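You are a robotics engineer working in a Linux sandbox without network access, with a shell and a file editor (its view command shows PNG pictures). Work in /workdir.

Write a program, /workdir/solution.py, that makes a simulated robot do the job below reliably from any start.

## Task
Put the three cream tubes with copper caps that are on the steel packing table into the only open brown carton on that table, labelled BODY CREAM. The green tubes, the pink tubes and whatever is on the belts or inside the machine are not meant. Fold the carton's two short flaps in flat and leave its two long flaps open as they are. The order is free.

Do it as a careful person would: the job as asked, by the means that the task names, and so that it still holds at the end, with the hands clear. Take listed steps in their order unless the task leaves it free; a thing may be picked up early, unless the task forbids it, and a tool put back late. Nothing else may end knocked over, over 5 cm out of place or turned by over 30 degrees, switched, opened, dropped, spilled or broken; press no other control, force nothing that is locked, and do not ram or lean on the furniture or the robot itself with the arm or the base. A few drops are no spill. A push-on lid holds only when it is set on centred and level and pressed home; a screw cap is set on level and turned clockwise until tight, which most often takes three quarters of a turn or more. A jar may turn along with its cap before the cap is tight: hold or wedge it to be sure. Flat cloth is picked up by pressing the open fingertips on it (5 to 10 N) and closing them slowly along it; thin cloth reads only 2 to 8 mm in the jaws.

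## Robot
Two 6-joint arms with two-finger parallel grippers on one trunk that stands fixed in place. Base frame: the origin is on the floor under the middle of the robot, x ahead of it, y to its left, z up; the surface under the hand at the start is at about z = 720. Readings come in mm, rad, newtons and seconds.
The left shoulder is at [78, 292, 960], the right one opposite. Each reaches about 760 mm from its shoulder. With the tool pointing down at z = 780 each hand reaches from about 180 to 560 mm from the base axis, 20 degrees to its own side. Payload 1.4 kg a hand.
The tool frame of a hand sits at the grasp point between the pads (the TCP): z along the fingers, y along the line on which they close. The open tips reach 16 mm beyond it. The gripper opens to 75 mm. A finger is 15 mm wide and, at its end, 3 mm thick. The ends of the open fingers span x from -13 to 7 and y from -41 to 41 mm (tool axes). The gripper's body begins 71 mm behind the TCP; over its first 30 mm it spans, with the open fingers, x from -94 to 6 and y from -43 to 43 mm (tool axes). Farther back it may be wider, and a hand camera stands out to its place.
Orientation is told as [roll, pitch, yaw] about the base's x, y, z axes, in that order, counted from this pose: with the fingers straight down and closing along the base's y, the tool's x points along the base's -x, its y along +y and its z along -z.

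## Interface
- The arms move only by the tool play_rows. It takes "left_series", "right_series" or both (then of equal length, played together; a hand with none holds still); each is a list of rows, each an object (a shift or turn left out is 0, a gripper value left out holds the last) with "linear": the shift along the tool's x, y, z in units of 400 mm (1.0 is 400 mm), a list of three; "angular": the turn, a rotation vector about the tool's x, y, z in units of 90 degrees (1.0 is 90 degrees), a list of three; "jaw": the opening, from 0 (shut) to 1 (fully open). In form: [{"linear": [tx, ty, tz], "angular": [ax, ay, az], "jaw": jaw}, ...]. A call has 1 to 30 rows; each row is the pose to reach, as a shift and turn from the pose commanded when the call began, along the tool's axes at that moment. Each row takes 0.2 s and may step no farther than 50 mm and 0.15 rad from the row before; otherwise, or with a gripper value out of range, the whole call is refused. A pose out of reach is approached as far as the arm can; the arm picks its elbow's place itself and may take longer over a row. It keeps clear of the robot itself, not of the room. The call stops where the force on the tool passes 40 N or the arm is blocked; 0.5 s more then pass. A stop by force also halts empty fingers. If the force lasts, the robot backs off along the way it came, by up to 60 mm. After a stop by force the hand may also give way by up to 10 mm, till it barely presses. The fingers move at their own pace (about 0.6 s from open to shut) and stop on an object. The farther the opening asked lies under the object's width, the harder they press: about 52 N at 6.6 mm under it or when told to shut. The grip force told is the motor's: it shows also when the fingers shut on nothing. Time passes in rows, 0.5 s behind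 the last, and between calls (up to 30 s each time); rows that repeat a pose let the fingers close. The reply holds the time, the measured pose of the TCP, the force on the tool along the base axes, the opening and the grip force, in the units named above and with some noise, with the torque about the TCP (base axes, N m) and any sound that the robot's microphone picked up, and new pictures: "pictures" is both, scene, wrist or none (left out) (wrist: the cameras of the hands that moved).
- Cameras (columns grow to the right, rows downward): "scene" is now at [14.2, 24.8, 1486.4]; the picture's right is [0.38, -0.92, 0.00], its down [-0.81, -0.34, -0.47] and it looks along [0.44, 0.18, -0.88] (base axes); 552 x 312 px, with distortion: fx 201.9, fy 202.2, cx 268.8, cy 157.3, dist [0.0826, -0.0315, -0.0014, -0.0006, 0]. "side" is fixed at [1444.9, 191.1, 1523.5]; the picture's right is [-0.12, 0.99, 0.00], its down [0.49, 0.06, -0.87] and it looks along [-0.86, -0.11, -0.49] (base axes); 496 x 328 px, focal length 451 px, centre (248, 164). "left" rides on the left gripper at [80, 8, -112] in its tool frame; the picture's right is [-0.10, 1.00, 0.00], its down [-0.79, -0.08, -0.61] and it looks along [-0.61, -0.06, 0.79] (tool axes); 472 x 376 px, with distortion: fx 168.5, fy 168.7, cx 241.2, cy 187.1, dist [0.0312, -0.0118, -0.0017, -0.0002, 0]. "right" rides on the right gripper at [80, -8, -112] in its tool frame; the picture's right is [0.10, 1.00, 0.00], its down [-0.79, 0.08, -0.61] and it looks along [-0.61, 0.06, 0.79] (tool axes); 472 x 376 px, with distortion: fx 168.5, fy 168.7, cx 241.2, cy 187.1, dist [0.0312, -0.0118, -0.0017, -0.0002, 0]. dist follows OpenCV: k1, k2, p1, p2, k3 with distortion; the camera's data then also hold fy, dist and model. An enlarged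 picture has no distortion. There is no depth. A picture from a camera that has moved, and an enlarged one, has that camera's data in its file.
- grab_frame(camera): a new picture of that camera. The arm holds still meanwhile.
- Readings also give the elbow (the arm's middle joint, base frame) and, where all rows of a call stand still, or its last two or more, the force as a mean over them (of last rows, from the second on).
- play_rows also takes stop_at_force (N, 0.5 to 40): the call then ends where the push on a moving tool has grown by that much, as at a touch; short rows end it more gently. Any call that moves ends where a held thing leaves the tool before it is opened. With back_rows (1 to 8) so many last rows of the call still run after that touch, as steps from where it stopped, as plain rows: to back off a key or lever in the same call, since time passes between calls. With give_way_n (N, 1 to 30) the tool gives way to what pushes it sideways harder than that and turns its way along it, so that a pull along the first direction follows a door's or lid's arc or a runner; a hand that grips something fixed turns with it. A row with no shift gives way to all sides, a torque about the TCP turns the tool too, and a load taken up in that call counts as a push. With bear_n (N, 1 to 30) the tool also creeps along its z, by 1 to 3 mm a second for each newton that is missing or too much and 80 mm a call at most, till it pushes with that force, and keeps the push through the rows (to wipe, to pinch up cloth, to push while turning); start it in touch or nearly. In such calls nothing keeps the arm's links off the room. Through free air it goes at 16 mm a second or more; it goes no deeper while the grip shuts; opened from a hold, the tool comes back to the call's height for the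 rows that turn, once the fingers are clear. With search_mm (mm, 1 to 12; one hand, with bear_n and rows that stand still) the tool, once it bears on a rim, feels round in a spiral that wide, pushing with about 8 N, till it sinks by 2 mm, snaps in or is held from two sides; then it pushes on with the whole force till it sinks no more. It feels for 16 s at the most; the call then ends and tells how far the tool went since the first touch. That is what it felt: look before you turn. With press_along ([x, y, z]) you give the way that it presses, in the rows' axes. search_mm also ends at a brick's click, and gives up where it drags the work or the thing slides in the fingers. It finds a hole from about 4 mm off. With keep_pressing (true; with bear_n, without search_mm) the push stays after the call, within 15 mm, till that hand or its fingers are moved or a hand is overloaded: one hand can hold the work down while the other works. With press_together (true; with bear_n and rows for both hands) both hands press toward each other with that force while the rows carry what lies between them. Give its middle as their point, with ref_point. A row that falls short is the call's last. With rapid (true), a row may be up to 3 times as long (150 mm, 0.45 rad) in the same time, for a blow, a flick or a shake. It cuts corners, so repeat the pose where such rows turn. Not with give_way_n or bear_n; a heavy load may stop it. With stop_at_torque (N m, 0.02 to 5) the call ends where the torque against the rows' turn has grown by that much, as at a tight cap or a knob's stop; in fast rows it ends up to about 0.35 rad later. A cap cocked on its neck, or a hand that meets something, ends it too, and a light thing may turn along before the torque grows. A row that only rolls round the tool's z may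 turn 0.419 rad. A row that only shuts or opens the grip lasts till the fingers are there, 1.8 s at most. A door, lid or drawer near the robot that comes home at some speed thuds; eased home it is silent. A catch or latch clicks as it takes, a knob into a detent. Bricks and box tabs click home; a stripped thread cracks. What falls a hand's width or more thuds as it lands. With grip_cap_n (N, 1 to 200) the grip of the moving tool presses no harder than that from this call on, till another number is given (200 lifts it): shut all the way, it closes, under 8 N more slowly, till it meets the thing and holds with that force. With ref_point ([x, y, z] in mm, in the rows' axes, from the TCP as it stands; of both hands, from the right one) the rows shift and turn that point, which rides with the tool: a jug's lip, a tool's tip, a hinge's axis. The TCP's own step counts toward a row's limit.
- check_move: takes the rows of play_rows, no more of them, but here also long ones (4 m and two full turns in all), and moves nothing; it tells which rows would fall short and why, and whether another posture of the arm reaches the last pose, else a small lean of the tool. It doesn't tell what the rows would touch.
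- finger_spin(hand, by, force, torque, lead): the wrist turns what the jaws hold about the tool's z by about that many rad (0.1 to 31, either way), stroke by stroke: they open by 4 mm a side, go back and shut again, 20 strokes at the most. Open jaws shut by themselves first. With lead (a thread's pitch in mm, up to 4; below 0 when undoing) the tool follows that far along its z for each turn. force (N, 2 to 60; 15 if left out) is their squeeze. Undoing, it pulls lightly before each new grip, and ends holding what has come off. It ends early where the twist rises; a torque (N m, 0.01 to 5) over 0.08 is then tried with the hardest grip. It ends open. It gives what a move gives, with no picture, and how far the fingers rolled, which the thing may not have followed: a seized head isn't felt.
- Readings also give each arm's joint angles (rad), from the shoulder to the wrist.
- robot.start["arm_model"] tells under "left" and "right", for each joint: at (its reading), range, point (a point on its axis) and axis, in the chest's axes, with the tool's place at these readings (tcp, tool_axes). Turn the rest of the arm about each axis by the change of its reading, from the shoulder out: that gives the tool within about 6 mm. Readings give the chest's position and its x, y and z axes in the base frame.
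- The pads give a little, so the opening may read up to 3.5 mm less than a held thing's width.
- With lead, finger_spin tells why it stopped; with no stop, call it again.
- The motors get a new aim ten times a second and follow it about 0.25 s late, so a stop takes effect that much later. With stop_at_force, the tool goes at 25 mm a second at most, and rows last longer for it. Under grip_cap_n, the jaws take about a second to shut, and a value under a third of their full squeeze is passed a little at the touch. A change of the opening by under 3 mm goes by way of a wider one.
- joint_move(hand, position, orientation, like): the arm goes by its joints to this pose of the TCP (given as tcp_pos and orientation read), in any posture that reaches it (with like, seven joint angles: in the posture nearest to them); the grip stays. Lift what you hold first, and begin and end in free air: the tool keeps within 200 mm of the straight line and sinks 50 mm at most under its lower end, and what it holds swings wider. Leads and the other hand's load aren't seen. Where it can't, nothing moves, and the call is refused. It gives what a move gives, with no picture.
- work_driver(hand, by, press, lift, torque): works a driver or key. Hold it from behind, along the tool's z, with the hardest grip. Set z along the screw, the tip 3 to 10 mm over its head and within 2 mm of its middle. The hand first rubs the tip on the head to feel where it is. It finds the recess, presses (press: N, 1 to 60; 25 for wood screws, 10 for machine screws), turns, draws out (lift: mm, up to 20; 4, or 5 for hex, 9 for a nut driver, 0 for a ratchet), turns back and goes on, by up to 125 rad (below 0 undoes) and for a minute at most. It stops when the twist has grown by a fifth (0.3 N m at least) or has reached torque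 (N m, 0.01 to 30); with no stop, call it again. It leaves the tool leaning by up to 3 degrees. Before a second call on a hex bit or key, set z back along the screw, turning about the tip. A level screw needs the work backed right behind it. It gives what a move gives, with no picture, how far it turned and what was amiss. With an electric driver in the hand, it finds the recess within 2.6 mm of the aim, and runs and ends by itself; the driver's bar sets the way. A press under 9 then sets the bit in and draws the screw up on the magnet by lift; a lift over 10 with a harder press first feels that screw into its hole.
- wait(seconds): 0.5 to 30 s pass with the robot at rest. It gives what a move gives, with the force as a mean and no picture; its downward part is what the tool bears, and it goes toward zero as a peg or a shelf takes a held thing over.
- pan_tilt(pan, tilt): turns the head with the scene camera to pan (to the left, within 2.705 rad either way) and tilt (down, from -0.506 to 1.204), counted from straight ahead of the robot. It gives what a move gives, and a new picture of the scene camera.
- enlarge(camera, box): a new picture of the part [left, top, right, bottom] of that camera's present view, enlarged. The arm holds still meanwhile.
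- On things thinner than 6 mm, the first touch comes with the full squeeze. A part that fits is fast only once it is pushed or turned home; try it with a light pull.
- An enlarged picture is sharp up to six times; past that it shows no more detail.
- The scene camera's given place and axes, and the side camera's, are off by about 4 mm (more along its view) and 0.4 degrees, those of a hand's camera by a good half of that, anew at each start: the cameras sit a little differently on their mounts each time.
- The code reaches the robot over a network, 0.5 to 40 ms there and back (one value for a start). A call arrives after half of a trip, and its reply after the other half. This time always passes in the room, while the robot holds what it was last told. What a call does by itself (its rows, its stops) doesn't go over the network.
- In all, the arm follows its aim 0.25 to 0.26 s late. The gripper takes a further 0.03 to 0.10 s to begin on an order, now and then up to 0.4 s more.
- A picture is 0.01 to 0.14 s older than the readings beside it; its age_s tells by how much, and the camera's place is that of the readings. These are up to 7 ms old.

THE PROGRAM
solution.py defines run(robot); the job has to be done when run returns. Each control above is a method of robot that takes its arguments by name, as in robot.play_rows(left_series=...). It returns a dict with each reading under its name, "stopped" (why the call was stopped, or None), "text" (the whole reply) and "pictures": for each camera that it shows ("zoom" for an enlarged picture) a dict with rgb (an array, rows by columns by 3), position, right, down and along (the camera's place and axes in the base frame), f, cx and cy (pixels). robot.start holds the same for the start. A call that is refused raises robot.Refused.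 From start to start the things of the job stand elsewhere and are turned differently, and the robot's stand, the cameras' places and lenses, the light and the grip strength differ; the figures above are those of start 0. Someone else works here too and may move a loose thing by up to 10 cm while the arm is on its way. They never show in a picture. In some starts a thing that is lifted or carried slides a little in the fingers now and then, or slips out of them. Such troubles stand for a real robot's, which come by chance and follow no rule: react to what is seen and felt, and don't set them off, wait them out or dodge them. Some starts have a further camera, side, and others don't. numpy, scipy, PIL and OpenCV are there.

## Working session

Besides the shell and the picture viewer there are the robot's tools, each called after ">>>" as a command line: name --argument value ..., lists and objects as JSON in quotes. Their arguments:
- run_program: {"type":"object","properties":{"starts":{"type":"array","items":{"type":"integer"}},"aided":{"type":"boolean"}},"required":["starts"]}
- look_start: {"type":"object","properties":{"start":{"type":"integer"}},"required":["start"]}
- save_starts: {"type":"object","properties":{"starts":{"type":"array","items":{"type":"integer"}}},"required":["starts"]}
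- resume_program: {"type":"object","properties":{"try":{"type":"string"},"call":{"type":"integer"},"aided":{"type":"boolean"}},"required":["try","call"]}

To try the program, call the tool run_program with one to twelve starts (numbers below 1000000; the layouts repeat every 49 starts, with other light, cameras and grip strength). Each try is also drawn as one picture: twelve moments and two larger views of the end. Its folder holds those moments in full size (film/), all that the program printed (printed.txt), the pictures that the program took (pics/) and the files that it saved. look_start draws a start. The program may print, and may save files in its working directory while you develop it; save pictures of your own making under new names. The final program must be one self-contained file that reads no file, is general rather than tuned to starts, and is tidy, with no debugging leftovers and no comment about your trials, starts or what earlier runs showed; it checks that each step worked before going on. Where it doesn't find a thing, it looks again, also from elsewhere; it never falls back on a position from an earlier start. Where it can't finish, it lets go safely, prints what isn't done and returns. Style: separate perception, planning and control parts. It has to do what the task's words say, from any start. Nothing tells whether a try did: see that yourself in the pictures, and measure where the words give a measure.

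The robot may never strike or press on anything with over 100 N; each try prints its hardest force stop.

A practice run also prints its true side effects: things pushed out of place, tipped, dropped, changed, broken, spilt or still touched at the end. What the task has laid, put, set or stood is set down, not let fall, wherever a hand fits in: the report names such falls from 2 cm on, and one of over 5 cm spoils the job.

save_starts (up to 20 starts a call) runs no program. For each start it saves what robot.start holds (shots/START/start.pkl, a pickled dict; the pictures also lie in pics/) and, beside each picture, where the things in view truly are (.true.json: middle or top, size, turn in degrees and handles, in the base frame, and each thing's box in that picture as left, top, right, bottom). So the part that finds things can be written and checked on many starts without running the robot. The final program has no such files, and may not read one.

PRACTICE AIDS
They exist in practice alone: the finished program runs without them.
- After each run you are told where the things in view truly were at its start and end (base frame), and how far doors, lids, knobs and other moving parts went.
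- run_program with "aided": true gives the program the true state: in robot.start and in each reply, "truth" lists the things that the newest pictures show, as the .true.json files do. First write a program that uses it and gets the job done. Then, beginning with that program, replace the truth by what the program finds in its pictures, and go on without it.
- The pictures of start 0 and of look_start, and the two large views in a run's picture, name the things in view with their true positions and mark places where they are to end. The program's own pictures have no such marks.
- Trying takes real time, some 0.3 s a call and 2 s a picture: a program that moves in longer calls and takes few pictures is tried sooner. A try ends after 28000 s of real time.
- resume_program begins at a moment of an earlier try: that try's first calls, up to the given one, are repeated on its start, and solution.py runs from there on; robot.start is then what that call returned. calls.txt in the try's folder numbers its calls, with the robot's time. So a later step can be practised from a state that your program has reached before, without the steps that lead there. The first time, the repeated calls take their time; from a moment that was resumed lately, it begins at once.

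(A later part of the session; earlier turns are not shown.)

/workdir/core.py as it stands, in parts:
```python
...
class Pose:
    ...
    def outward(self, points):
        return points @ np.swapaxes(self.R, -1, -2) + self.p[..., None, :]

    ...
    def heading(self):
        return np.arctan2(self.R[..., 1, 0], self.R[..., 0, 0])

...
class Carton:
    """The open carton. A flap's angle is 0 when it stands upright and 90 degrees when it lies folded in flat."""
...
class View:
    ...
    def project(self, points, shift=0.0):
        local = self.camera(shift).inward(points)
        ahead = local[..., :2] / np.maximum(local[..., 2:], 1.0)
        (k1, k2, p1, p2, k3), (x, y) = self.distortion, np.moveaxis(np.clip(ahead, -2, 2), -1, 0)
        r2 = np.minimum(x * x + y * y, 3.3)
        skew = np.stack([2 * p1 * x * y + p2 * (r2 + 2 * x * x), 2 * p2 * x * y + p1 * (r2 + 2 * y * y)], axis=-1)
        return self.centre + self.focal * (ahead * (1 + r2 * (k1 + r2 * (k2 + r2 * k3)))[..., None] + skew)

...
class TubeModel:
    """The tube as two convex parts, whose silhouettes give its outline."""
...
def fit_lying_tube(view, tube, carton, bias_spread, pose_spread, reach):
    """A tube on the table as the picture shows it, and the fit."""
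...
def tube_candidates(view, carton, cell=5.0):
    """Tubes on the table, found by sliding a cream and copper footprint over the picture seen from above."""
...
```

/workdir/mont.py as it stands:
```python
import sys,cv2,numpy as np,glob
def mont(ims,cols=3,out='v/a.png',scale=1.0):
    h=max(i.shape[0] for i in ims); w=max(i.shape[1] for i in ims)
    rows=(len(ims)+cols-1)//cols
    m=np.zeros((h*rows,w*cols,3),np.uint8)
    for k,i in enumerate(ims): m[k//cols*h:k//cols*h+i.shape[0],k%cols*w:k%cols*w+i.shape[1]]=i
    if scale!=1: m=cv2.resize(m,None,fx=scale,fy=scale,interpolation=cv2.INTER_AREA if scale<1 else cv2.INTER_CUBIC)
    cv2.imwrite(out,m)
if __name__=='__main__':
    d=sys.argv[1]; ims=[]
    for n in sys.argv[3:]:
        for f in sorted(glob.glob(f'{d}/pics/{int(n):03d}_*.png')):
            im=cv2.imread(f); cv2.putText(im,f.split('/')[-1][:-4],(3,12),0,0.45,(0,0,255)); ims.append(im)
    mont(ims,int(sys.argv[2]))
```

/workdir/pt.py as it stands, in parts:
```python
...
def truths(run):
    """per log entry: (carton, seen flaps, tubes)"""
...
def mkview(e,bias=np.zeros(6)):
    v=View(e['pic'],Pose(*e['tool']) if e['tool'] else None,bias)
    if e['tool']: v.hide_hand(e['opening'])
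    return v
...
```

>>> run_program --starts '[18,22,23,25,27,28,30,33]'

```text
start 18: the program ran to its end; ended at 1452 s after 663 calls; force stops 0; side effects: none; picture: runs/022_start18/film.png
truly, at the start (base frame, mm): body cream tube middle [430.0, 304.0, 730.0], turned 0.0 degrees; cardboard carton middle [475.0, 9.0, 777.0], turned -95.0 degrees; body cream tube middle [370.0, -257.0, 730.0], turned 0.0 degrees; body cream tube middle [510.0, -256.0, 730.0], turned 0.0 degrees; left carton flap middle [486.0, 121.0, 859.0], turned to -35.0 degrees (shut 90.0, open 0.0); right carton flap middle [464.0, -103.0, 859.0], turned to -35.0 degrees (shut 90.0, open 0.0); front carton flap middle [387.0, 17.0, 862.0], turned to -35.0 degrees (shut 90.0, open 0.0); tube cap middle [370.0, -336.0, 740.0], turned 0.0 degrees; back carton flap middle [563.0, 1.0, 862.0], turned to -35.0 degrees (shut 90.0, open 0.0); tube cap middle [430.0, 225.0, 740.0], turned 0.0 degrees; tube cap middle [510.0, -335.0, 740.0], turned 0.0 degrees
truly, at the end (base frame, mm): body cream tube middle [512.0, 4.0, 736.0], turned -6.0 degrees; cardboard carton middle [475.0, 7.0, 777.0], turned -95.0 degrees; body cream tube middle [369.0, -254.0, 730.0], turned -2.0 degrees; body cream tube middle [577.0, -321.0, 730.0], turned -27.0 degrees; left carton flap middle [486.0, 119.0, 859.0], turned to -34.8 degrees (shut 90.0, open 0.0); right carton flap middle [464.0, -119.0, 838.0], turned to -78.5 degrees (shut 90.0, open 0.0); tube cap middle [338.0, 627.0, 740.0], turned 178.0 degrees; lot card middle [335.0, -660.0, 721.0], turned -90.0 degrees; foot balm tube middle [340.0, 706.0, 730.0], turned 178.0 degrees; tube cap middle [366.0, -333.0,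 740.0], turned -2.0 degrees; rubber stamp middle [470.0, -630.0, 759.0], turned -85.0 degrees; foot balm tube middle [410.0, 704.0, 730.0], turned -6.0 degrees; tube cap middle [538.0, 629.0, 755.0], turned 90.0 degrees; ink pad middle [460.0, -745.0, 728.0], turned -90.0 degrees; tube cap middle [418.0, 783.0, 740.0], turned -6.0 degrees
truly, parts that move: left carton flap turns from 90 (shut) to 0 (open) degrees: -35 at the start, -35 to -34.8 on the way, -34.8 at the end; right carton flap turns from 90 (shut) to 0 (open) degrees: -35 at the start, -78.9 to -35 on the way, -78.5 at the end; front carton flap turns from 90 (shut) to 0 (open) degrees: -35 at the start, -35 to -34.9 on the way, -34.9 at the end; back carton flap turns from 90 (shut) to 0 (open) degrees: -35 at the start, -35 to -34.9 on the way, -34.9 at the end; carton belt button slides from 0 (shut) to 4 (open) mm: -0 at the start, -0 to -0 on the way, -0 at the end; tray belt button slides from 0 (shut) to 4 (open) mm: -0 at the start, -0 to -0 on the way, -0 at the end; belt speed switch turns from -40 (shut) to 40 (open) degrees: -40 at the start, -40 to -40 on the way, -40 at the end; tube belt button slides from 0 (shut) to 4 (open) mm: -0 at the start, -0 to -0 on the way, -0 at the end
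Looking again: the tube did not get down into the carton
Looking again: the tube did not get down into the carton
Looking again: the tube did not get down into the carton
Looking again: the tube did not get down into the carton
Looking again: the tube did not get down into the carton
Looking again: the tube did not get down into the carton
Looking again: the tube did not get down into the carton
Looking again: the tube did not get down into the carton
Looking again: the tube did not get down into the carton
Looking again: the tube did not get down into the carton
Looking again: the tube did not get down into the carton
Looking again: the tube did not get down into the carton
Looking again: the tube did not get down into the carton
Looking again: the tube did not get down into the carton
Looking again: the tube did not get down into the carton
Looking again: the tube did not get down into the carton
Looking again: the tube did not get down into the carton
Looking again: the tube did not get down into the carton
Looking again: the tube is not where it was
Not done: 3 of the tubes are not known to be in the carton; a short flap stands at -36 instead of 90 degrees; a short flap stands at -79 instead of 90 degrees

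start 22: the program ran to its end; ended at 1560 s after 657 calls; force stops 1, the hardest at 40 N; side effects: none; picture: runs/022_start22/film.png
truly, at the start (base frame, mm): body cream tube middle [480.0, 354.0, 730.0], turned 0.0 degrees; cardboard carton middle [518.0, 14.0, 777.0], turned -101.0 degrees; body cream tube middle [420.0, -207.0, 730.0], turned 0.0 degrees; body cream tube middle [560.0, -206.0, 730.0], turned 0.0 degrees; left carton flap middle [540.0, 124.0, 859.0], turned to -35.0 degrees (shut 90.0, open 0.0); right carton flap middle [496.0, -97.0, 859.0], turned to -35.0 degrees (shut 90.0, open 0.0); front carton flap middle [431.0, 31.0, 862.0], turned to -35.0 degrees (shut 90.0, open 0.0); tube cap middle [420.0, -286.0, 740.0], turned 0.0 degrees; tube cap middle [388.0, 677.0, 740.0], turned 178.0 degrees; back carton flap middle [605.0, -4.0, 862.0], turned to -35.0 degrees (shut 90.0, open 0.0); tube cap middle [480.0, 275.0, 740.0], turned 0.0 degrees; tube cap middle [560.0, -285.0, 740.0], turned 0.0 degrees; foot balm tube middle [390.0, 756.0, 730.0], turned 178.0 degrees
truly, at the end (base frame, mm): body cream tube middle [552.0, 13.0, 736.0], turned -9.0 degrees; cardboard carton middle [518.0, 11.0, 777.0], turned -101.0 degrees; body cream tube middle [370.0, -247.0, 730.0], turned -5.0 degrees; body cream tube middle [615.0, -265.0, 730.0], turned -34.0 degrees; left carton flap middle [540.0, 122.0, 859.0], turned to -34.8 degrees (shut 90.0, open 0.0); right carton flap middle [493.0, -112.0, 838.0], turned to -78.6 degrees (shut 90.0, open 0.0); lot card middle [385.0, -610.0, 721.0], turned -90.0 degrees; tube cap middle [388.0, 677.0, 740.0], turned 178.0 degrees; tube cap middle [362.0, -326.0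, 740.0], turned -5.0 degrees; foot balm tube middle [390.0, 756.0, 730.0], turned 178.0 degrees; rubber stamp middle [520.0, -580.0, 759.0], turned -85.0 degrees; ink pad middle [510.0, -695.0, 728.0], turned -90.0 degrees
truly, parts that move: left carton flap turns from 90 (shut) to 0 (open) degrees: -35 at the start, -35 to -34.8 on the way, -34.8 at the end; right carton flap turns from 90 (shut) to 0 (open) degrees: -35 at the start, -79 to -35 on the way, -78.6 at the end; front carton flap turns from 90 (shut) to 0 (open) degrees: -35 at the start, -35 to -34.9 on the way, -34.9 at the end; back carton flap turns from 90 (shut) to 0 (open) degrees: -35 at the start, -35 to -34.9 on the way, -34.9 at the end; carton belt button slides from 0 (shut) to 4 (open) mm: -0 at the start, -0 to -0 on the way, -0 at the end; tray belt button slides from 0 (shut) to 4 (open) mm: -0 at the start, -0 to -0 on the way, -0 at the end; belt speed switch turns from -40 (shut) to 40 (open) degrees: -40 at the start, -40 to -40 on the way, -40 at the end; tube belt button slides from 0 (shut) to 4 (open) mm: -0 at the start, -0 to -0 on the way, -0 at the end
Looking again: the tube did not get down into the carton
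Looking again: the tube did not get down into the carton
Looking again: the tube did not get down into the carton
Looking again: the tube did not get down into the carton
Looking again: the tube did not get down into the carton
Looking again: the tube did not get down into the carton
Looking again: the right arm stopped: stopped in row 1 (right hand): the force on the tool passed its limit at 40 N (the readings are from after the stop); the commanded pose is now the measured one
Looking again: the tube slipped out of the right hand
Looking again: the tube did not get down into the carton
Looking again: the tube did not get down into the carton
Looking again: the tube did not get down into the carton
Looking again: the tube did not get down into the carton
Looking again: the tube slipped out of the right hand
Looking again: the right arm stopped: stopped in row 3 (right hand): the held thing left the tool; the commanded pose is now the measured one
Looking again: the tube did not get down into the carton
Looking again: the tube did not get down into the carton
Looking again: the tube did not get down into the carton
Looking again: the tube did not get down into the carton
Looking again: the tube did not get down into the carton
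Looking again: the tube did not get down into the carton
Looking again: the tube did not get down into the carton
Not done: 3 of the tubes are not known to be in the carton; a short flap stands at -34 instead of 90 degrees; a short flap stands at -78 instead of 90 degrees

start 23: the program ran to its end; ended at 366 s after 165 calls; force stops 0; side effects: none; picture: runs/022_start23/film.png
truly, at the start (base frame, mm): body cream tube middle [480.0, 404.0, 730.0], turned 0.0 degrees; cardboard carton middle [453.0, 95.0, 777.0], turned 3.0 degrees; body cream tube middle [420.0, -156.0, 730.0], turned 0.0 degrees; body cream tube middle [560.0, -156.0, 730.0], turned 0.0 degrees; left carton flap middle [340.0, 88.0, 859.0], turned to -35.0 degrees (shut 90.0, open 0.0); right carton flap middle [566.0, 102.0, 859.0], turned to -35.0 degrees (shut 90.0, open 0.0); tube cap middle [420.0, -236.0, 740.0], turned 0.0 degrees; back carton flap middle [448.0, 184.0, 862.0], turned to -35.0 degrees (shut 90.0, open 0.0); tube cap middle [560.0, -235.0, 740.0], turned 0.0 degrees; rubber stamp middle [520.0, -530.0, 759.0], turned -85.0 degrees; lot card middle [385.0, -560.0, 721.0], turned -90.0 degrees; front carton flap middle [458.0, 6.0, 862.0], turned to -35.0 degrees (shut 90.0, open 0.0); carton belt button middle [680.0, -445.0, 791.0], slid to -0.0 (shut 0.0, open 4.0); tube cap middle [480.0, 325.0, 740.0], turned 0.0 degrees; tray belt button middle [680.0, -505.0, 791.0], slid to -0.0 (shut 0.0, open 4.0); ink pad middle [510.0, -645.0, 728.0], turned -90.0 degrees
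truly, at the end (base frame, mm): body cream tube middle [467.0, 53.0, 736.0], turned -84.0 degrees; cardboard carton middle [452.0, 96.0, 777.0], turned 3.0 degrees; body cream tube middle [459.0, 133.0, 736.0], turned -92.0 degrees; body cream tube middle [463.0, 97.0, 744.0], turned -79.0 degrees; left carton flap middle [392.0, 93.0, 831.0], turned to 91.5 degrees (shut 90.0, open 0.0); right carton flap middle [512.0, 99.0, 833.0], turned to 87.3 degrees (shut 90.0, open 0.0); lot card middle [385.0, -560.0, 721.0], turned -90.0 degrees; tube cap middle [387.0, 727.0, 740.0], turned 178.0 degrees; rubber stamp middle [520.0, -530.0, 759.0], turned -85.0 degrees; back carton flap middle [448.0, 185.0, 863.0], turned to -34.4 degrees (shut 90.0, open 0.0); ink pad middle [510.0, -645.0, 728.0], turned -90.0 degrees; foot balm tube middle [390.0, 806.0, 730.0], turned 178.0 degrees
truly, parts that move: left carton flap turns from 90 (shut) to 0 (open) degrees: -35 at the start, -79 to 91.6 on the way, 91.5 at the end; right carton flap turns from 90 (shut) to 0 (open) degrees: -35 at the start, -35 to 87.3 on the way, 87.3 at the end; back carton flap turns from 90 (shut) to 0 (open) degrees: -35 at the start, -35 to -34.4 on the way, -34.4 at the end; front carton flap turns from 90 (shut) to 0 (open) degrees: -35 at the start, -35.1 to -35 on the way, -35 at the end; carton belt button slides from 0 (shut) to 4 (open) mm: -0 at the start, -0 to -0 on the way, -0 at the end; tray belt button slides from 0 (shut) to 4 (open) mm: -0 at the start, -0 to -0 on the way, -0 at the end; tube belt button slides from 0 (shut) to 4 (open) mm: -0 at the start, -0 to -0 on the way, -0 at the end; belt speed switch turns from -40 (shut) to 40 (open) degrees: -40 at the start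, -40 to -40 on the way, -40 at the end
Looking again: the carton is not where it was
Done: three tubes packed and both short flaps folded in.

start 25: the program ran to its end; ended at 255 s after 133 calls; force stops 0; side effects: none; picture: runs/022_start25/film.png
truly, at the start (base frame, mm): body cream tube middle [430.0, 354.0, 730.0], turned 0.0 degrees; cardboard carton middle [366.0, 50.0, 777.0], turned -107.0 degrees; body cream tube middle [370.0, -207.0, 730.0], turned 0.0 degrees; body cream tube middle [510.0, -206.0, 730.0], turned 0.0 degrees; left carton flap middle [399.0, 158.0, 859.0], turned to -35.0 degrees (shut 90.0, open 0.0); right carton flap middle [333.0, -58.0, 859.0], turned to -35.0 degrees (shut 90.0, open 0.0); front carton flap middle [281.0, 76.0, 862.0], turned to -35.0 degrees (shut 90.0, open 0.0); back carton flap middle [451.0, 24.0, 862.0], turned to -35.0 degrees (shut 90.0, open 0.0); tube cap middle [430.0, 275.0, 740.0], turned 0.0 degrees; tube cap middle [370.0, -286.0, 740.0], turned 0.0 degrees; tube cap middle [510.0, -285.0, 740.0], turned 0.0 degrees
truly, at the end (base frame, mm): body cream tube middle [349.0, 67.0, 736.0], turned -10.0 degrees; cardboard carton middle [366.0, 50.0, 777.0], turned -107.0 degrees; body cream tube middle [394.0, 52.0, 736.0], turned -17.0 degrees; body cream tube middle [405.0, 56.0, 756.0], turned -20.0 degrees; left carton flap middle [383.0, 107.0, 832.0], turned to 89.4 degrees (shut 90.0, open 0.0); right carton flap middle [349.0, -8.0, 833.0], turned to 86.6 degrees (shut 90.0, open 0.0); lot card middle [335.0, -610.0, 721.0], turned -90.0 degrees; tube cap middle [338.0, 677.0, 740.0], turned 178.0 degrees; rubber stamp middle [470.0, -580.0, 759.0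], turned -85.0 degrees; foot balm tube middle [340.0, 756.0, 730.0], turned 178.0 degrees; ink pad middle [460.0, -695.0, 728.0], turned -90.0 degrees; foot balm tube middle [410.0, 754.0, 730.0], turned -6.0 degrees
truly, parts that move: left carton flap turns from 90 (shut) to 0 (open) degrees: -35 at the start, -35 to 89.6 on the way, 89.4 at the end; right carton flap turns from 90 (shut) to 0 (open) degrees: -35 at the start, -35 to 86.6 on the way, 86.6 at the end; front carton flap turns from 90 (shut) to 0 (open) degrees: -35 at the start, -35 to -34.9 on the way, -34.9 at the end; back carton flap turns from 90 (shut) to 0 (open) degrees: -35 at the start, -35 to -34.9 on the way, -34.9 at the end; carton belt button slides from 0 (shut) to 4 (open) mm: -0 at the start, -0 to -0 on the way, -0 at the end; tray belt button slides from 0 (shut) to 4 (open) mm: -0 at the start, -0 to -0 on the way, -0 at the end; belt speed switch turns from -40 (shut) to 40 (open) degrees: -40 at the start, -40 to -40 on the way, -40 at the end; tube belt button slides from 0 (shut) to 4 (open) mm: -0 at the start, -0 to -0 on the way, -0 at the end
Done: three tubes packed and both short flaps folded in.

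start 27: the program ran to its end; ended at 305 s after 146 calls; force stops 0; side effects: none; picture: runs/022_start27/film.png
truly, at the start (base frame, mm): body cream tube middle [430.0, 354.0, 730.0], turned 0.0 degrees; cardboard carton middle [397.0, 60.0, 777.0], turned -48.0 degrees; body cream tube middle [370.0, -207.0, 730.0], turned 0.0 degrees; body cream tube middle [510.0, -206.0, 730.0], turned 0.0 degrees; left carton flap middle [322.0, 144.0, 859.0], turned to -35.0 degrees (shut 90.0, open 0.0); right carton flap middle [472.0, -24.0, 859.0], turned to -35.0 degrees (shut 90.0, open 0.0); front carton flap middle [331.0, 1.0, 862.0], turned to -35.0 degrees (shut 90.0, open 0.0); back carton flap middle [463.0, 119.0, 862.0], turned to -35.0 degrees (shut 90.0, open 0.0); tube cap middle [430.0, 275.0, 740.0], turned 0.0 degrees; tube cap middle [370.0, -286.0, 740.0], turned 0.0 degrees; tube cap middle [510.0, -285.0, 740.0], turned 0.0 degrees
truly, at the end (base frame, mm): body cream tube middle [432.0, 78.0, 736.0], turned -136.0 degrees; cardboard carton middle [397.0, 60.0, 777.0], turned -48.0 degrees; body cream tube middle [380.0, 54.0, 736.0], turned 43.0 degrees; body cream tube middle [382.0, 47.0, 759.0], turned -139.0 degrees; left carton flap middle [357.0, 105.0, 833.0], turned to 87.2 degrees (shut 90.0, open 0.0); right carton flap middle [437.0, 15.0, 833.0], turned to 87.7 degrees (shut 90.0, open 0.0); lot card middle [335.0, -610.0, 721.0], turned -90.0 degrees; tube cap middle [338.0, 677.0, 740.0], turned 178.0 degrees; rubber stamp middle [470.0, -580.0, 759.0], turned -85.0 degrees; foot balm tube middle [340.0, 756.0, 730.0], turned 178.0 degrees; ink pad middle [460.0, -695.0, 728.0], turned -90.0 degrees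; foot balm tube middle [410.0, 754.0, 730.0], turned -6.0 degrees
truly, parts that move: left carton flap turns from 90 (shut) to 0 (open) degrees: -35 at the start, -38.7 to 87.2 on the way, 87.2 at the end; right carton flap turns from 90 (shut) to 0 (open) degrees: -35 at the start, -37.5 to 87.9 on the way, 87.7 at the end; front carton flap turns from 90 (shut) to 0 (open) degrees: -35 at the start, -35 to -34.9 on the way, -34.9 at the end; back carton flap turns from 90 (shut) to 0 (open) degrees: -35 at the start, -35 to -34.9 on the way, -34.9 at the end; carton belt button slides from 0 (shut) to 4 (open) mm: -0 at the start, -0 to -0 on the way, -0 at the end; tray belt button slides from 0 (shut) to 4 (open) mm: -0 at the start, -0 to -0 on the way, -0 at the end; belt speed switch turns from -40 (shut) to 40 (open) degrees: -40 at the start, -40 to -40 on the way, -40 at the end; tube belt button slides from 0 (shut) to 4 (open) mm: -0 at the start, -0 to -0 on the way, -0 at the end
Looking again: the tube slipped out of the left hand
Done: three tubes packed and both short flaps folded in.

start 28: the program ran to its end; ended at 308 s after 134 calls; force stops 0; side effects: none; picture: runs/022_start28/film.png
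truly, at the start (base frame, mm): body cream tube middle [480.0, 404.0, 730.0], turned 0.0 degrees; cardboard carton middle [484.0, 66.0, 777.0], turned -54.0 degrees; body cream tube middle [420.0, -156.0, 730.0], turned 0.0 degrees; body cream tube middle [560.0, -156.0, 730.0], turned 0.0 degrees; left carton flap middle [418.0, 157.0, 859.0], turned to -35.0 degrees (shut 90.0, open 0.0); right carton flap middle [550.0, -25.0, 859.0], turned to -35.0 degrees (shut 90.0, open 0.0); front carton flap middle [412.0, 14.0, 862.0], turned to -35.0 degrees (shut 90.0, open 0.0); tube cap middle [420.0, -236.0, 740.0], turned 0.0 degrees; tube cap middle [387.0, 727.0, 740.0], turned 178.0 degrees; back carton flap middle [556.0, 118.0, 862.0], turned to -35.0 degrees (shut 90.0, open 0.0); tube cap middle [480.0, 325.0, 740.0], turned 0.0 degrees; tube cap middle [560.0, -235.0, 740.0], turned 0.0 degrees; foot balm tube middle [390.0, 806.0, 730.0], turned 178.0 degrees
truly, at the end (base frame, mm): body cream tube middle [517.0, 78.0, 736.0], turned -145.0 degrees; cardboard carton middle [486.0, 67.0, 777.0], turned -54.0 degrees; body cream tube middle [457.0, 47.0, 736.0], turned 29.0 degrees; body cream tube middle [499.0, 58.0, 754.0], turned -143.0 degrees; left carton flap middle [451.0, 115.0, 833.0], turned to 87.2 degrees (shut 90.0, open 0.0); right carton flap middle [522.0, 18.0, 833.0], turned to 87.9 degrees (shut 90.0, open 0.0); lot card middle [385.0, -560.0, 721.0], turned -90.0 degrees; tube cap middle [387.0, 727.0, 740.0], turned 178.0 degrees; rubber stamp middle [520.0, -530.0, 759.0], turned -85.0 degrees; ink pad middle [510.0, -645.0, 728.0], turned -90.0 degrees; foot balm tube middle [390.0, 806.0, 730.0], turned 178.0 degrees
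truly, parts that move: left carton flap turns from 90 (shut) to 0 (open) degrees: -35 at the start, -35 to 87.3 on the way, 87.2 at the end; right carton flap turns from 90 (shut) to 0 (open) degrees: -35 at the start, -35 to 87.9 on the way, 87.9 at the end; front carton flap turns from 90 (shut) to 0 (open) degrees: -35 at the start, -35 to -35 on the way, -35 at the end; back carton flap turns from 90 (shut) to 0 (open) degrees: -35 at the start, -35.1 to -35 on the way, -35 at the end; tray belt button slides from 0 (shut) to 4 (open) mm: -0 at the start, -0 to -0 on the way, -0 at the end; belt speed switch turns from -40 (shut) to 40 (open) degrees: -40 at the start, -40 to -40 on the way, -40 at the end; tube belt button slides from 0 (shut) to 4 (open) mm: -0 at the start, -0 to -0 on the way, -0 at the end; carton belt button slides from 0 (shut) to 4 (open) mm: -0 at the start, -0 to -0 on the way, -0 at the end
Looking again: the carton seems to have been moved
Done: three tubes packed and both short flaps folded in.

start 30: the program ran to its end; ended at 377 s after 176 calls; force stops 0; side effects: none; picture: runs/022_start30/film.png
truly, at the start (base frame, mm): body cream tube middle [580.0, 304.0, 730.0], turned 0.0 degrees; cardboard carton middle [490.0, 23.0, 777.0], turned -100.0 degrees; body cream tube middle [520.0, -257.0, 730.0], turned 0.0 degrees; body cream tube middle [660.0, -256.0, 730.0], turned 0.0 degrees; left carton flap middle [510.0, 134.0, 859.0], turned to -35.0 degrees (shut 90.0, open 0.0); right carton flap middle [470.0, -88.0, 859.0], turned to -35.0 degrees (shut 90.0, open 0.0); front carton flap middle [403.0, 39.0, 862.0], turned to -35.0 degrees (shut 90.0, open 0.0); back carton flap middle [577.0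, 7.0, 862.0], turned to -35.0 degrees (shut 90.0, open 0.0); tube cap middle [488.0, 627.0, 740.0], turned 178.0 degrees; foot balm tube middle [490.0, 706.0, 730.0], turned 178.0 degrees
truly, at the end (base frame, mm): body cream tube middle [523.0, 21.0, 736.0], turned -5.0 degrees; cardboard carton middle [491.0, 22.0, 777.0], turned -99.0 degrees; body cream tube middle [477.0, 31.0, 740.0], turned -7.0 degrees; body cream tube middle [530.0, 33.0, 755.0], turned -11.0 degrees; left carton flap middle [501.0, 81.0, 833.0], turned to 87.8 degrees (shut 90.0, open 0.0); right carton flap middle [482.0, -37.0, 832.0], turned to 88.6 degrees (shut 90.0, open 0.0); tube cap middle [488.0, 627.0, 740.0], turned 178.0 degrees; lot card middle [485.0, -660.0, 721.0], turned -90.0 degrees; foot balm tube middle [490.0, 706.0, 730.0], turned 178.0 degrees
truly, parts that move: left carton flap turns from 90 (shut) to 0 (open) degrees: -35 at the start, -35 to 88 on the way, 87.8 at the end; right carton flap turns from 90 (shut) to 0 (open) degrees: -35 at the start, -77.3 to 88.6 on the way, 88.6 at the end; front carton flap turns from 90 (shut) to 0 (open) degrees: -35 at the start, -35 to -34.5 on the way, -34.5 at the end; back carton flap turns from 90 (shut) to 0 (open) degrees: -35 at the start, -35 to -34.6 on the way, -34.6 at the end; belt speed switch turns from -40 (shut) to 40 (open) degrees: -40 at the start, -40 to -40 on the way, -40 at the end; tube belt button slides from 0 (shut) to 4 (open) mm: -0 at the start, -0 to -0 on the way, -0 at the end; reject gate switch turns from -40 (shut) to 40 (open) degrees: -40 at the start, -40 to -40 on the way, -40 at the end
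Looking again: the tube slipped out of the left hand
Done: three tubes packed and both short flaps folded in.

start 33: the program ran to its end; ended at 332 s after 150 calls; force stops 0; side effects: none; picture: runs/022_start33/film.png
truly, at the start (base frame, mm): body cream tube middle [480.0, 404.0, 730.0], turned 0.0 degrees; cardboard carton middle [444.0, 111.0, 777.0], turned 78.0 degrees; body cream tube middle [420.0, -156.0, 730.0], turned 0.0 degrees; body cream tube middle [560.0, -156.0, 730.0], turned 0.0 degrees; left carton flap middle [420.0, 1.0, 859.0], turned to -35.0 degrees (shut 90.0, open 0.0); right carton flap middle [468.0, 221.0, 859.0], turned to -35.0 degrees (shut 90.0, open 0.0); tube cap middle [420.0, -236.0, 740.0], turned 0.0 degrees; tube cap middle [560.0, -235.0, 740.0], turned 0.0 degrees; rubber stamp middle [520.0, -530.0, 759.0], turned -85.0 degrees; lot card middle [385.0, -560.0, 721.0], turned -90.0 degrees; ink pad middle [510.0, -645.0, 728.0], turned -90.0 degrees; tube cap middle [387.0, 727.0, 740.0], turned 178.0 degrees; tube belt button middle [680.0, -565.0, 791.0], slid to -0.0 (shut 0.0, open 4.0); belt speed switch middle [761.0, -475.0, 800.0], turned to -40.0 degrees (shut -40.0, open 40.0); front carton flap middle [531.0, 92.0, 862.0], turned to -35.0 degrees (shut 90.0, open 0.0); tube cap middle [480.0, 325.0, 740.0], turned 0.0 degrees
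truly, at the end (base frame, mm): body cream tube middle [463.0, 104.0, 736.0], turned 170.0 degrees; cardboard carton middle [444.0, 112.0, 777.0], turned 77.0 degrees; body cream tube middle [489.0, 101.0, 754.0], turned -9.0 degrees; body cream tube middle [426.0, 126.0, 744.0], turned -16.0 degrees; left carton flap middle [431.0, 53.0, 834.0], turned to 86.5 degrees (shut 90.0, open 0.0); right carton flap middle [458.0, 170.0, 832.0], turned to 89.0 degrees (shut 90.0, open 0.0); lot card middle [385.0, -560.0, 721.0], turned -90.0 degrees; tube cap middle [387.0, 727.0, 740.0], turned 178.0 degrees; rubber stamp middle [520.0, -530.0, 759.0], turned -85.0 degrees; ink pad middle [510.0, -645.0, 728.0], turned -90.0 degrees; foot balm tube middle [390.0, 806.0, 730.0], turned 178.0 degrees
truly, parts that move: left carton flap turns from 90 (shut) to 0 (open) degrees: -35 at the start, -79.4 to 86.5 on the way, 86.5 at the end; right carton flap turns from 90 (shut) to 0 (open) degrees: -35 at the start, -35 to 89.2 on the way, 89 at the end; tube belt button slides from 0 (shut) to 4 (open) mm: -0 at the start, -0 to -0 on the way, -0 at the end; belt speed switch turns from -40 (shut) to 40 (open) degrees: -40 at the start, -40 to -40 on the way, -40 at the end; front carton flap turns from 90 (shut) to 0 (open) degrees: -35 at the start, -35 to -34.9 on the way, -34.9 at the end; back carton flap turns from 90 (shut) to 0 (open) degrees: -35 at the start, -35 to -34.9 on the way, -34.9 at the end; reject gate switch turns from -40 (shut) to 40 (open) degrees: -40 at the start, -40 to -40 on the way, -40 at the end
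Done: three tubes packed and both short flaps folded in.
```

```bash
cd /workdir && cat tr.sh; ./tr.sh 022_start18 0 150 190 | head -90
```

```text
#!/bin/bash
# tr.sh run from to : condensed trace between two clock values
awk -v a=$2 -v b=$3 '{ if (match($0,/ t=[0-9.]+/)) t=substr($0,RSTART+3,RLENGTH-3)+0; if (t>=a && t<=b) print }' runs/$1/trace.txt | grep -v "sup 0.[0-3].*(0\|^      lower" | sed -E "s/\('(left |right|front|back )', ([-0-9.]+)\)/\1\2/g; s/\.0([],])/\1/g; s/  +/ /g; s/bias \[0\. 0\. 0\. 0\. 0\. 0\.\]//" | cut -c1-${4:-190}
 travel left t=5.8 p=[ 199.6 518.3 1020.1] lag=[ 0.4 1.7 -0.1] o=74.9 
 travel right t=11.2 p=[ 199.7 -519. 1019.5] lag=[ 0.3 -1. 0.5] o=74.9 
 #1 carton [472.4 12.9] 84.6 flaps [-36.4 -36.3 -36. -35.6] +-[1.8 1.6]  sup 0.90/164 
 #1 carton [498.1 32.9] -6.7 flaps [-34.1 -34.8 -35.8 -37.7] +-[3.2 1.5]  sup 0.47/158 
 #1 carton [448.4 -10.4] -6.5 flaps [-35.7 -34.8 -33.4 -34.8] +-[3.1 1.4]  sup 0.50/165 
 #1 carton [468.7 12.3] 11.3 flaps [-35. -35.2 -34.2 -35.8] +-[3.3 1.8]  sup 0.36/157 
 #1 carton [493.6 -15.1] -5.6 flaps [-34.2 -35.1 -34. -34.2] +-[3.2 1.4]  sup 0.46/165 
 #1 carton [471. 15.8] -23.5 flaps [-34.8 -35.4 -35.2 -34.2] +-[3.3 1.9]  sup 0.32/158 
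 #2 carton [472.1 12.5] 84.6 flaps [-36.4 -36.4 -35.1 -36. ] +-[1. 0.9]  sup 0.88/164 
 #2 tube [ 367.3 -257.6] -90.0  sup 0.92/69 
 #2 tube [428. 303.5] -90.2  sup 0.95/76 
 #2 tube [ 507.3 -256.9] -90.1  sup 0.90/66 
 #2 tube [ 504.6 -189.9] 93.3  sup 0.53/47 
SURVEY carton [472.1 12.5] 84.6 flaps [-36.4 -36.4 -35.1 -36. ] loose [[367, -258], [428, 303], [507, -257]] packed [] (5.2s)
PLAN flaps [-36.4 -36.4] left cost 23 tube [428. 303.5] flip True place -14 pitch -1 tilt 0 slot -34/0/1 (26.0s)
 travel left t=49.6 p=[430.5 321.9 833.2] lag=[-2.6 -1.7 -5.2] o=60.1 
 #3 tube [428.1 303.4] -90.0 bias [-1.1 1.5 -1.8 -0.7 0.3 -4.1] sup 0.90/68 
 #3 FREE tube [430.2 301.3] -87.8 bias [-0.2 0.2 -1.9 -1.4 0. -0.3] sup 0.90/67 
 pick left t=51.5 p=[430.1 319.9 775.3] lag=[-2. -0.3 -4.3] o=60.1 
 #4 tube [427.9 303.1] -90.0 bias [-0.3 2.5 -2.8 -0.9 -0.2 -4.3] sup 0.93/57 
 #4 FREE tube [426.9 301.8] -89.8 bias [-1.1 1.5 -2.8 -1.3 0.2 -4.1] sup 0.93/57 
 pick left t=53.2 p=[429.5 319.5 735.7] lag=[-3.7 -0.8 -7. ] o=59.5 
 settle_on left t=54.0 p=[429.5 319.4 735.4] lag=[-5.3 -1.2 -9.4] o=59.5 
 pick left t=55.4 p=[431.5 319.2 735.1] lag=[-7.3 -1. -9.1] o=47.1 
 withdraw left t=57.3 p=[421.9 320.9 818.9] lag=[ 5.8 -1.1 9.1] o=47.1 
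 #5 held d=[-2.2 2.4 -0.1 -1.6 0.3 2.9] tip [-21.3 1. -9.3] sup 0.93/30 
 descent cost 8 rest [ 0.4 -24.5 23.6] 
 travel left t=62.3 p=[490.7 27.2 933.6] lag=[ 3.1 -1.3 1.7] o=47.1 
 #6 held d=[ 0.1 0.2 -0.4 0. 0.5 0.4] tip [-21.2 0.8 -9.8] sup 0.96/34 
 #6 carton [472.1 12.5] 84.6 flaps [-35.6 -36.4 -35.2 -36.2] +-[1. 1.7] bias [-0.8 9.2 -4.5 1.1 2.5 -5.3] sup 0.91/69 
 #6 FREE carton [473. 5.8] 85.0 flaps [-35.7 -36.4 -35.2 -36.3] +-[1. 1.7] bias [-0.4 3. -4.4 0.7 2.2 -4.5] sup 0.92/69 
 descent cost 8 rest [ 0.4 -24.2 23.9] 
 place left t=65.0 p=[489. 30.4 868.3] lag=[ 2. -1.7 -1.9] o=47.1 
 #7 held d=[ 0. -0. -0.5 0.2 0.4 0. ] tip [-21.2 0.8 -10.2] sup 1.00/31 
 #7 carton [472. 12.5] 84.6 flaps [-36.2 -36.4 -35.3 -36. ] +-[1.2 1.7] bias [ 0.9 10.3 -4.2 0.7 4.1 -5.2] sup 0.94/65 
 descent cost 8 rest [ 0.4 -24.1 24.2] 
 lowered: tube at [500.8 5.1 747.4] 
 let_go left t=74.6 p=[503.7 23.1 751.8] lag=[ -3.4 3.3 -11.7] o=58.4 
 withdraw left t=77.7 p=[488.6 28.2 930. ] lag=[0.2 1.3 4.6] o=58.7 
 #8 carton [472.1 12.5] 84.6 flaps [-36.3 -36.3 -36.1 -37.3] +-[1.5 1.7] bias [-0.3 8.1 -4.7 0.8 3.8 -5.8] sup 0.87/107 
 filling 0.31 
 travel left t=83.6 p=[ 201.1 531.5 1013.9] lag=[-1.4 -3.4 1.4] o=58.7 
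 #10 carton [472.1 12.5] 84.7 flaps [-36.4 -36.4 -35.1 -36.7] +-[1. 0.8]  sup 0.90/164 
 #10 tube [ 367.3 -257.6] -90.0  sup 0.92/69 
 #10 tube [ 507.3 -256.9] -90.1  sup 0.90/66 
 #10 tube [ 504.6 -190.1] 93.3  sup 0.53/47 
SURVEY carton [472.1 12.5] 84.7 flaps [-36.4 -36.4 -35.1 -36.7] loose [[367, -258], [507, -257]] packed [(-29, 0, 1)] (3.0s)
PLAN flaps [-36.4 -36.4] right cost 62 tube [ 507.3 -256.9] flip False place 44 pitch 12 tilt -4 slot 34/0/1 (14.1s)
PLAN flaps [-80. -36.4] right cost 51 tube [ 367.3 -257.6] flip False place 38 pitch -6 tilt 5 slot 34/0/0 (17.2s)
PLAN flaps [-36.4 -80. ] right cost 11 tube [ 367.3 -257.6] flip False place 42 pitch 2 tilt -4 slot 34/0/1 (9.1s)
SWINGPLAN side 1 to -80 right cost 0 (1.1s)
 swing right t=115.7 p=[ 199.8 -519.6 1020.4] lag=[ 0.2 -0.4 -0.4] o=0.3 
 travel right t=121.2 p=[458.2 -94.5 943.1] lag=[ 2.2 1.2 -1.7] o=0.3 
 #11 carton [472.1 12.5] 84.7 flaps [-36.4 -35.3 -35.1 -36.3] +-[1.7 1.1] bias [-0.3 -1.7 0.9 -1.8 1.5 -1.1] sup 0.89/116 
 #11 FREE carton [471.4 14.4] 85.3 flaps [-36.4 -35.5 -35.2 -36.3] +-[1.7 1.1] bias [ 0. -0.1 0.9 -1.7 1.4 -0.1] sup 0.89/116 
 adapted cost 0 
 swing right t=123.4 p=[462.1 -91.8 900.6] lag=[-0.7 -0. 1.1] o=0.3 
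 #12 carton [472.1 12.5] 84.7 flaps [-36.4 -34.6 -35. -36.3] +-[1.7 0.9] bias [-0.5 -2.5 0.8 -2.2 1.4 -1.1] sup 0.92/106 
 push_flap right t=125.5 p=[ 457.9 -120.5 872.5] lag=[ 0.8 -1.3 3.9] o=0.3 
 #13 carton [472.1 12.5] 84.7 flaps [-36.3 -63.7 -35. -36.4] +-[1.7 1.2] bias [-1.5 -1.2 1.3 -2.1 1.4 -1.1] sup 0.93/81 
 push_flap right t=126.9 p=[ 456.9 -122.8 865.3] lag=[ 0.4 -1.6 3.4] o=0.3 
 #14 carton [472.1 12.5] 84.7 flaps [-36.4 -73.2 -35. -36.3] +-[1.7 1.5] bias [-1.8 -1.3 1.6 -2.4 1. -1.3] sup 0.91/73 
 push_flap right t=127.8 p=[ 456.7 -124.8 863.5] lag=[ 0.2 -0.9 1.9] o=0.3 
 #15 carton [472.1 12.5] 84.7 flaps [-36.5 -75.8 -35.1 -36.4] +-[1.7 1.5] bias [-1.6 -0.9 1.9 -2.4 1. -1.4] sup 0.93/77 
 push_flap right t=128.8 p=[ 457.4 -124.8 861.7] lag=[-0.3 -1.1 1.7] o=0.3 
 #16 carton [472.1 12.5] 84.7 flaps [-36.4 -77.4 -35.1 -36.3] +-[1.7 1.5] bias [-1.6 -0.9 2. -2.6 1.1 -1.4] sup 0.93/77 
 push_flap right t=129.8 p=[ 457.4 -124.9 861.7] lag=[-0.3 -1.4 0.4] o=0.3 
 #17 carton [472.1 12.5] 84.7 flaps [-36.4 -77.9 -35.1 -36.4] +-[1.7 1.6] bias [-1.6 -1.1 2. -2.5 1. -1.3] sup 0.93/73 
 withdraw right t=131.5 p=[ 457.5 -124.8 906.2] lag=[1.1 1.6 8.2] o=0.3 
 travel right t=137.4 p=[ 198.8 -519.8 1019.9] lag=[-0.4 -1.3 2.1] o=0.3 
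 #19 carton [472. 12.6] 84.6 flaps [-36.2 -78.7 -35. -36.6] +-[1. 2.]  sup 0.89/163 
 #19 tube [ 367.3 -257.5] -90.0  sup 0.92/69 
 #19 tube [ 507.3 -256.6] -90.1  sup 0.90/60 
 #19 tube [ 500.7 -190. ] 101.1  sup 0.74/37 
SURVEY carton [472. 12.6] 84.6 flaps [-36.2 -78.7 -35. -36.6] loose [[367, -258], [507, -257], [501, -190]] packed [] (3.1s)
PLAN flaps [-36.2 -78.7] right cost 4 tube [ 507.3 -256.6] flip False place 34 pitch -2 tilt 5 slot -34/0/1 (26.3s)
```

```bash
cd /workdir && grep -n "filling\|^PLAN\|SURVEY\|lowered\|^Looking" runs/022_start22/trace.txt | head -20 | cut -c1-200; echo; grep -h "filling" runs/02[012]*/trace.txt | awk '{printf "%s ", $2}'
```

```text
14:SURVEY carton [509.3  11.9] 78.7 flaps [-34.4 -36.  -35.  -34.7] loose [[413.0, -214.0], [552.0, -212.0], [471.0, 345.0]] packed [] (6.3s)
15:PLAN flaps [-34.4 -36. ] left cost 5 tube [471.3 344.7] flip False place 28 pitch -10 tilt 6 slot -34/0/1 (26.9s)
45:   lowered: tube at [537.1   6.9 747.4] 
49:   filling 0.26 
55:SURVEY carton [509.4  12. ] 78.7 flaps [-34.2 -36.1 -34.9 -35.2] loose [[413.0, -213.0], [552.0, -213.0], [544.0, -138.0]] packed [] (4.2s)
56:PLAN flaps [-34.2 -36.1] right cost 65 tube [ 552.2 -213.3] flip False place 44 pitch 13 tilt 8 slot -34/0/1 (27.4s)
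57:PLAN flaps [-80.  -36.1] right cost 65 tube [ 413.  -213.5] flip False place 44 pitch 12 tilt 8 slot -34/0/1 (29.0s)
58:PLAN flaps [-34.2 -80. ] right cost 7 tube [ 413.  -213.5] flip False place 42 pitch 1 tilt 8 slot -34/0/1 (30.9s)
82:SURVEY carton [509.3  12.2] 78.6 flaps [-34.  -78.7 -34.8 -34.8] loose [[413.0, -213.0], [552.0, -212.0], [544.0, -138.0]] packed [] (7.4s)
83:PLAN flaps [-34.  -78.7] right cost 5 tube [ 413.  -213.3] flip False place 39 pitch -2 tilt 9 slot -34/0/1 (33.5s)
110:   lowered: tube at [537.9   6.8 776.1] 
111:Looking again: the tube did not get down into the carton
117:SURVEY carton [509.3  12.2] 78.6 flaps [-33.9 -78.8 -34.8 -34.6] loose [[552.0, -213.0], [544.0, -138.0]] packed [] (7.6s)
138:   lowered: tube at [541.2   7.  776.5] 
139:Looking again: the tube did not get down into the carton
145:SURVEY carton [509.4  12.2] 78.6 flaps [-33.9 -78.8 -34.8 -34.3] loose [[552.0, -213.0], [544.0, -138.0]] packed [] (9.2s)
155:   lowered: tube at [ 414.8 -242.1  735.7] 
164:SURVEY carton [509.4  12.2] 78.6 flaps [-33.9 -78.9 -34.8 -34.4] loose [[403.0, -241.0], [552.0, -213.0], [544.0, -138.0]] packed [] (8.3s)
165:PLAN flaps [-33.9 -78.9] right cost 7 tube [ 403.3 -241.3] flip False place 42 pitch -6 tilt 5 slot -34/0/1 (33.4s)
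191:   lowered: tube at [537.6   5.6 778.5] 

0.31 0.44 0.61 0.31 0.61 0.70 0.32 0.59 0.70 0.36 0.53 0.61 0.31 0.56 0.78 0.31 0.62 0.51 0.30 0.66 0.66 0.32 0.60 0.63 0.30 0.58 0.69 0.30 0.63 0.71 0.29 0.56 0.70 0.32 0.61 0.74 0.27 0.53 0.74 0.31 0.64 0.70 0.32 0.62 0.76 0.31 0.26 0.26 0.60 0.77 0.28 0.54 0.56 0.29 0.60 0.66 0.27 0.54 0.57 0.31 0.56 0.55 0.31 0.57 0.73 
```

```bash
cd /workdir && cat logs.py | head -30; cat > m5.py <<'EOF'
from pt import *
ims=[]
for run,i in(('022_start18',18),('022_start22',None)):
    T=truths(run)
    idx=[k for k,(e,*_) in enumerate(T) if 'table_view' in e['tag'] and e['pic']['rgb'].shape[1]!=552]
    i=i or idx[1]
    e=T[i][0]; v=mkview(e); c=Carton(*e['carton'])
    im=np.array(e['pic']['rgb'])[...,::-1].copy()
    for t in tube_candidates(v,c):
        t,f=fit_lying_tube(v,t,c,np.zeros(6),9.0,12)
        print(run,i,t.p,np.degrees(t.heading()),f.support,f.count)
        if f.support<0.8:
            for part in(TubeModel.BODY,TubeModel.CAP): cv2.polylines(im,[cv2.convexHull(v.project(t.outward(part)).round().astype(np.int32))],True,(255,0,0),1)
    ims.append(im)
w=min(i.shape[1] for i in ims)
cv2.imwrite('v/a.png',np.vstack([i[:,:w] for i in ims]))
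EOF
python3 m5.py
```

```text
import pickle,numpy as np,cv2
from mont import mont
def log(run): return pickle.load(open(f'/workdir/runs/{run}/log.pkl','rb'))[0]
def moves(run): return pickle.load(open(f'/workdir/runs/{run}/log.pkl','rb'))[1]
def show(run,idx,cols=4,crop=None,scale=1.0):
    L=log(run); ims=[]
    for i in idx:
        im=np.array(L[i]['pic']['rgb'])[...,::-1].copy()
        if crop: im=im[crop[1]:crop[3],crop[0]:crop[2]].copy()
        cv2.putText(im,f"{i} {L[i]['tag']}",(3,12),0,0.45,(0,0,255)); ims.append(im)
    mont(ims,cols,scale=scale)
022_start18 18 [ 367.27198146 -257.51429465  730.8       ] -90.04236786171201 0.9182892775429442 69
022_start18 18 [ 507.25436698 -256.64970548  730.8       ] -90.14613549162823 0.8970086423161862 60
022_start18 18 [ 500.70250326 -189.97387249  730.8       ] 101.13537952045827 0.7447390992218549 37Traceback (most recent call last):
  File "/workdir/m5.py", line 6, in <module>
    i=i or idx[1]
           ~~~^^^
IndexError: list index out of range
```

View /workdir/v/a.png

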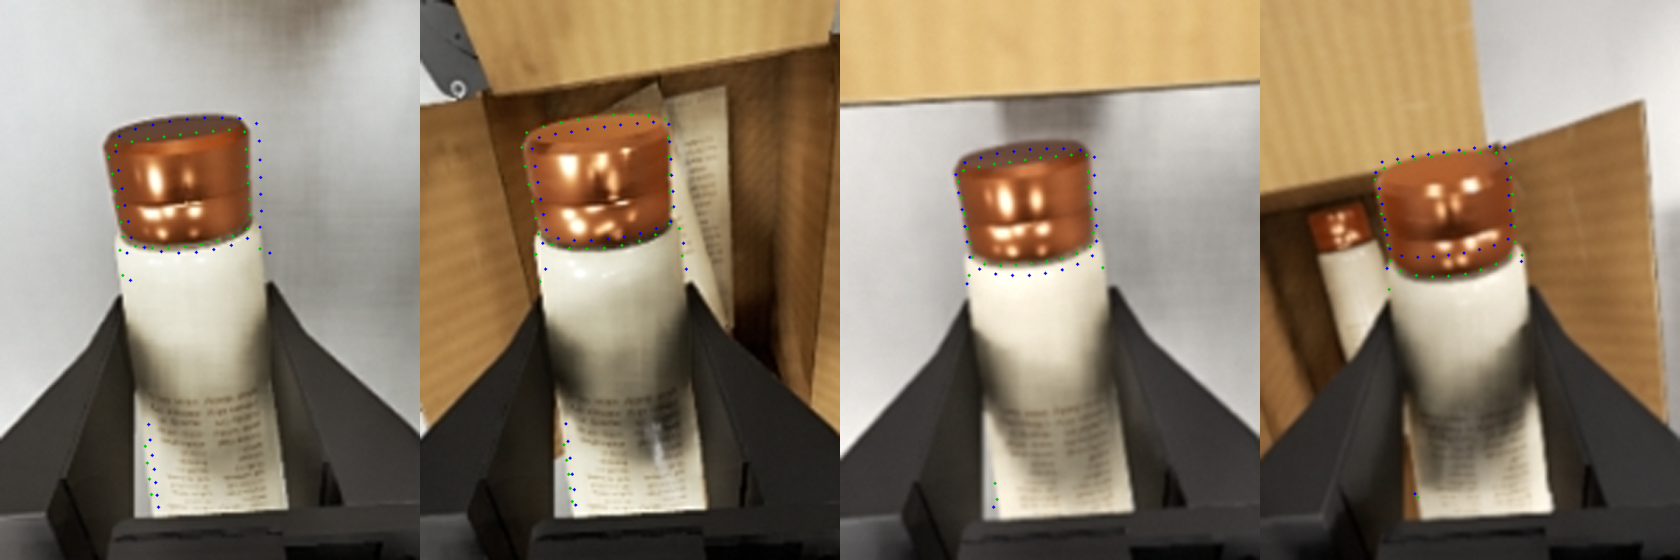

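```bash
cd /workdir && grep -n -B6 "SURVEY" runs/022_start22/trace.txt | sed -n 9,15p | cut -c1-150; sed -i "s/for run,i in(('022_start18',18),('022_start22',None)):/for run,i in(('022_start18',18),('022_start22',9)):/" m5.py && python3 m5.py
```

```text
49-   filling 0.26 
50-      travel left t=79.8 p=[ 192.4  518.2 1010.5] lag=[-1.8 -2.   1.9] o=52.7  
51-   #10 carton [509.4  12. ] 78.7 flaps [-34.2 -36.1 -34.9 -35.2] +-[1.  0.8] bias [0. 0. 0. 0. 0. 0.] sup 0.83/161 (1.2s)
52-   #10 tube [ 413.  -213.5] -89.9 bias [0. 0. 0. 0. 0. 0.] sup 0.90/67 
53-   #10 tube [ 552.2 -213.3] -90.0 bias [0. 0. 0. 0. 0. 0.] sup 0.89/57 
54-   #10 tube [ 543.7 -138.4] 101.7 bias [0. 0. 0. 0. 0. 0.] sup 0.73/61 
55:SURVEY carton [509.4  12. ] 78.7 flaps [-34.2 -36.1 -34.9 -35.2] loose [[413.0, -213.0], [552.0, -213.0], [544.0, -138.0]] packed [] (4.2s)
022_start18 18 [ 367.27198146 -257.51429465  730.8       ] -90.04236786171201 0.9182892775429442 69
022_start18 18 [ 507.25436698 -256.64970548  730.8       ] -90.14613549162823 0.8970086423161862 60
022_start18 18 [ 500.70250326 -189.97387249  730.8       ] 101.13537952045827 0.7447390992218549 37
022_start22 9 [ 413.03285032 -213.49634714  730.8       ] -89.92892783190074 0.9004229509815683 67
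022_start22 9 [ 552.19821575 -213.33640811  730.8       ] -90.0390115932636 0.8875847259399727 57
022_start22 9 [ 543.67264141 -138.38148843  730.8       ] 101.71712373419713 0.7344700440306864 61
```

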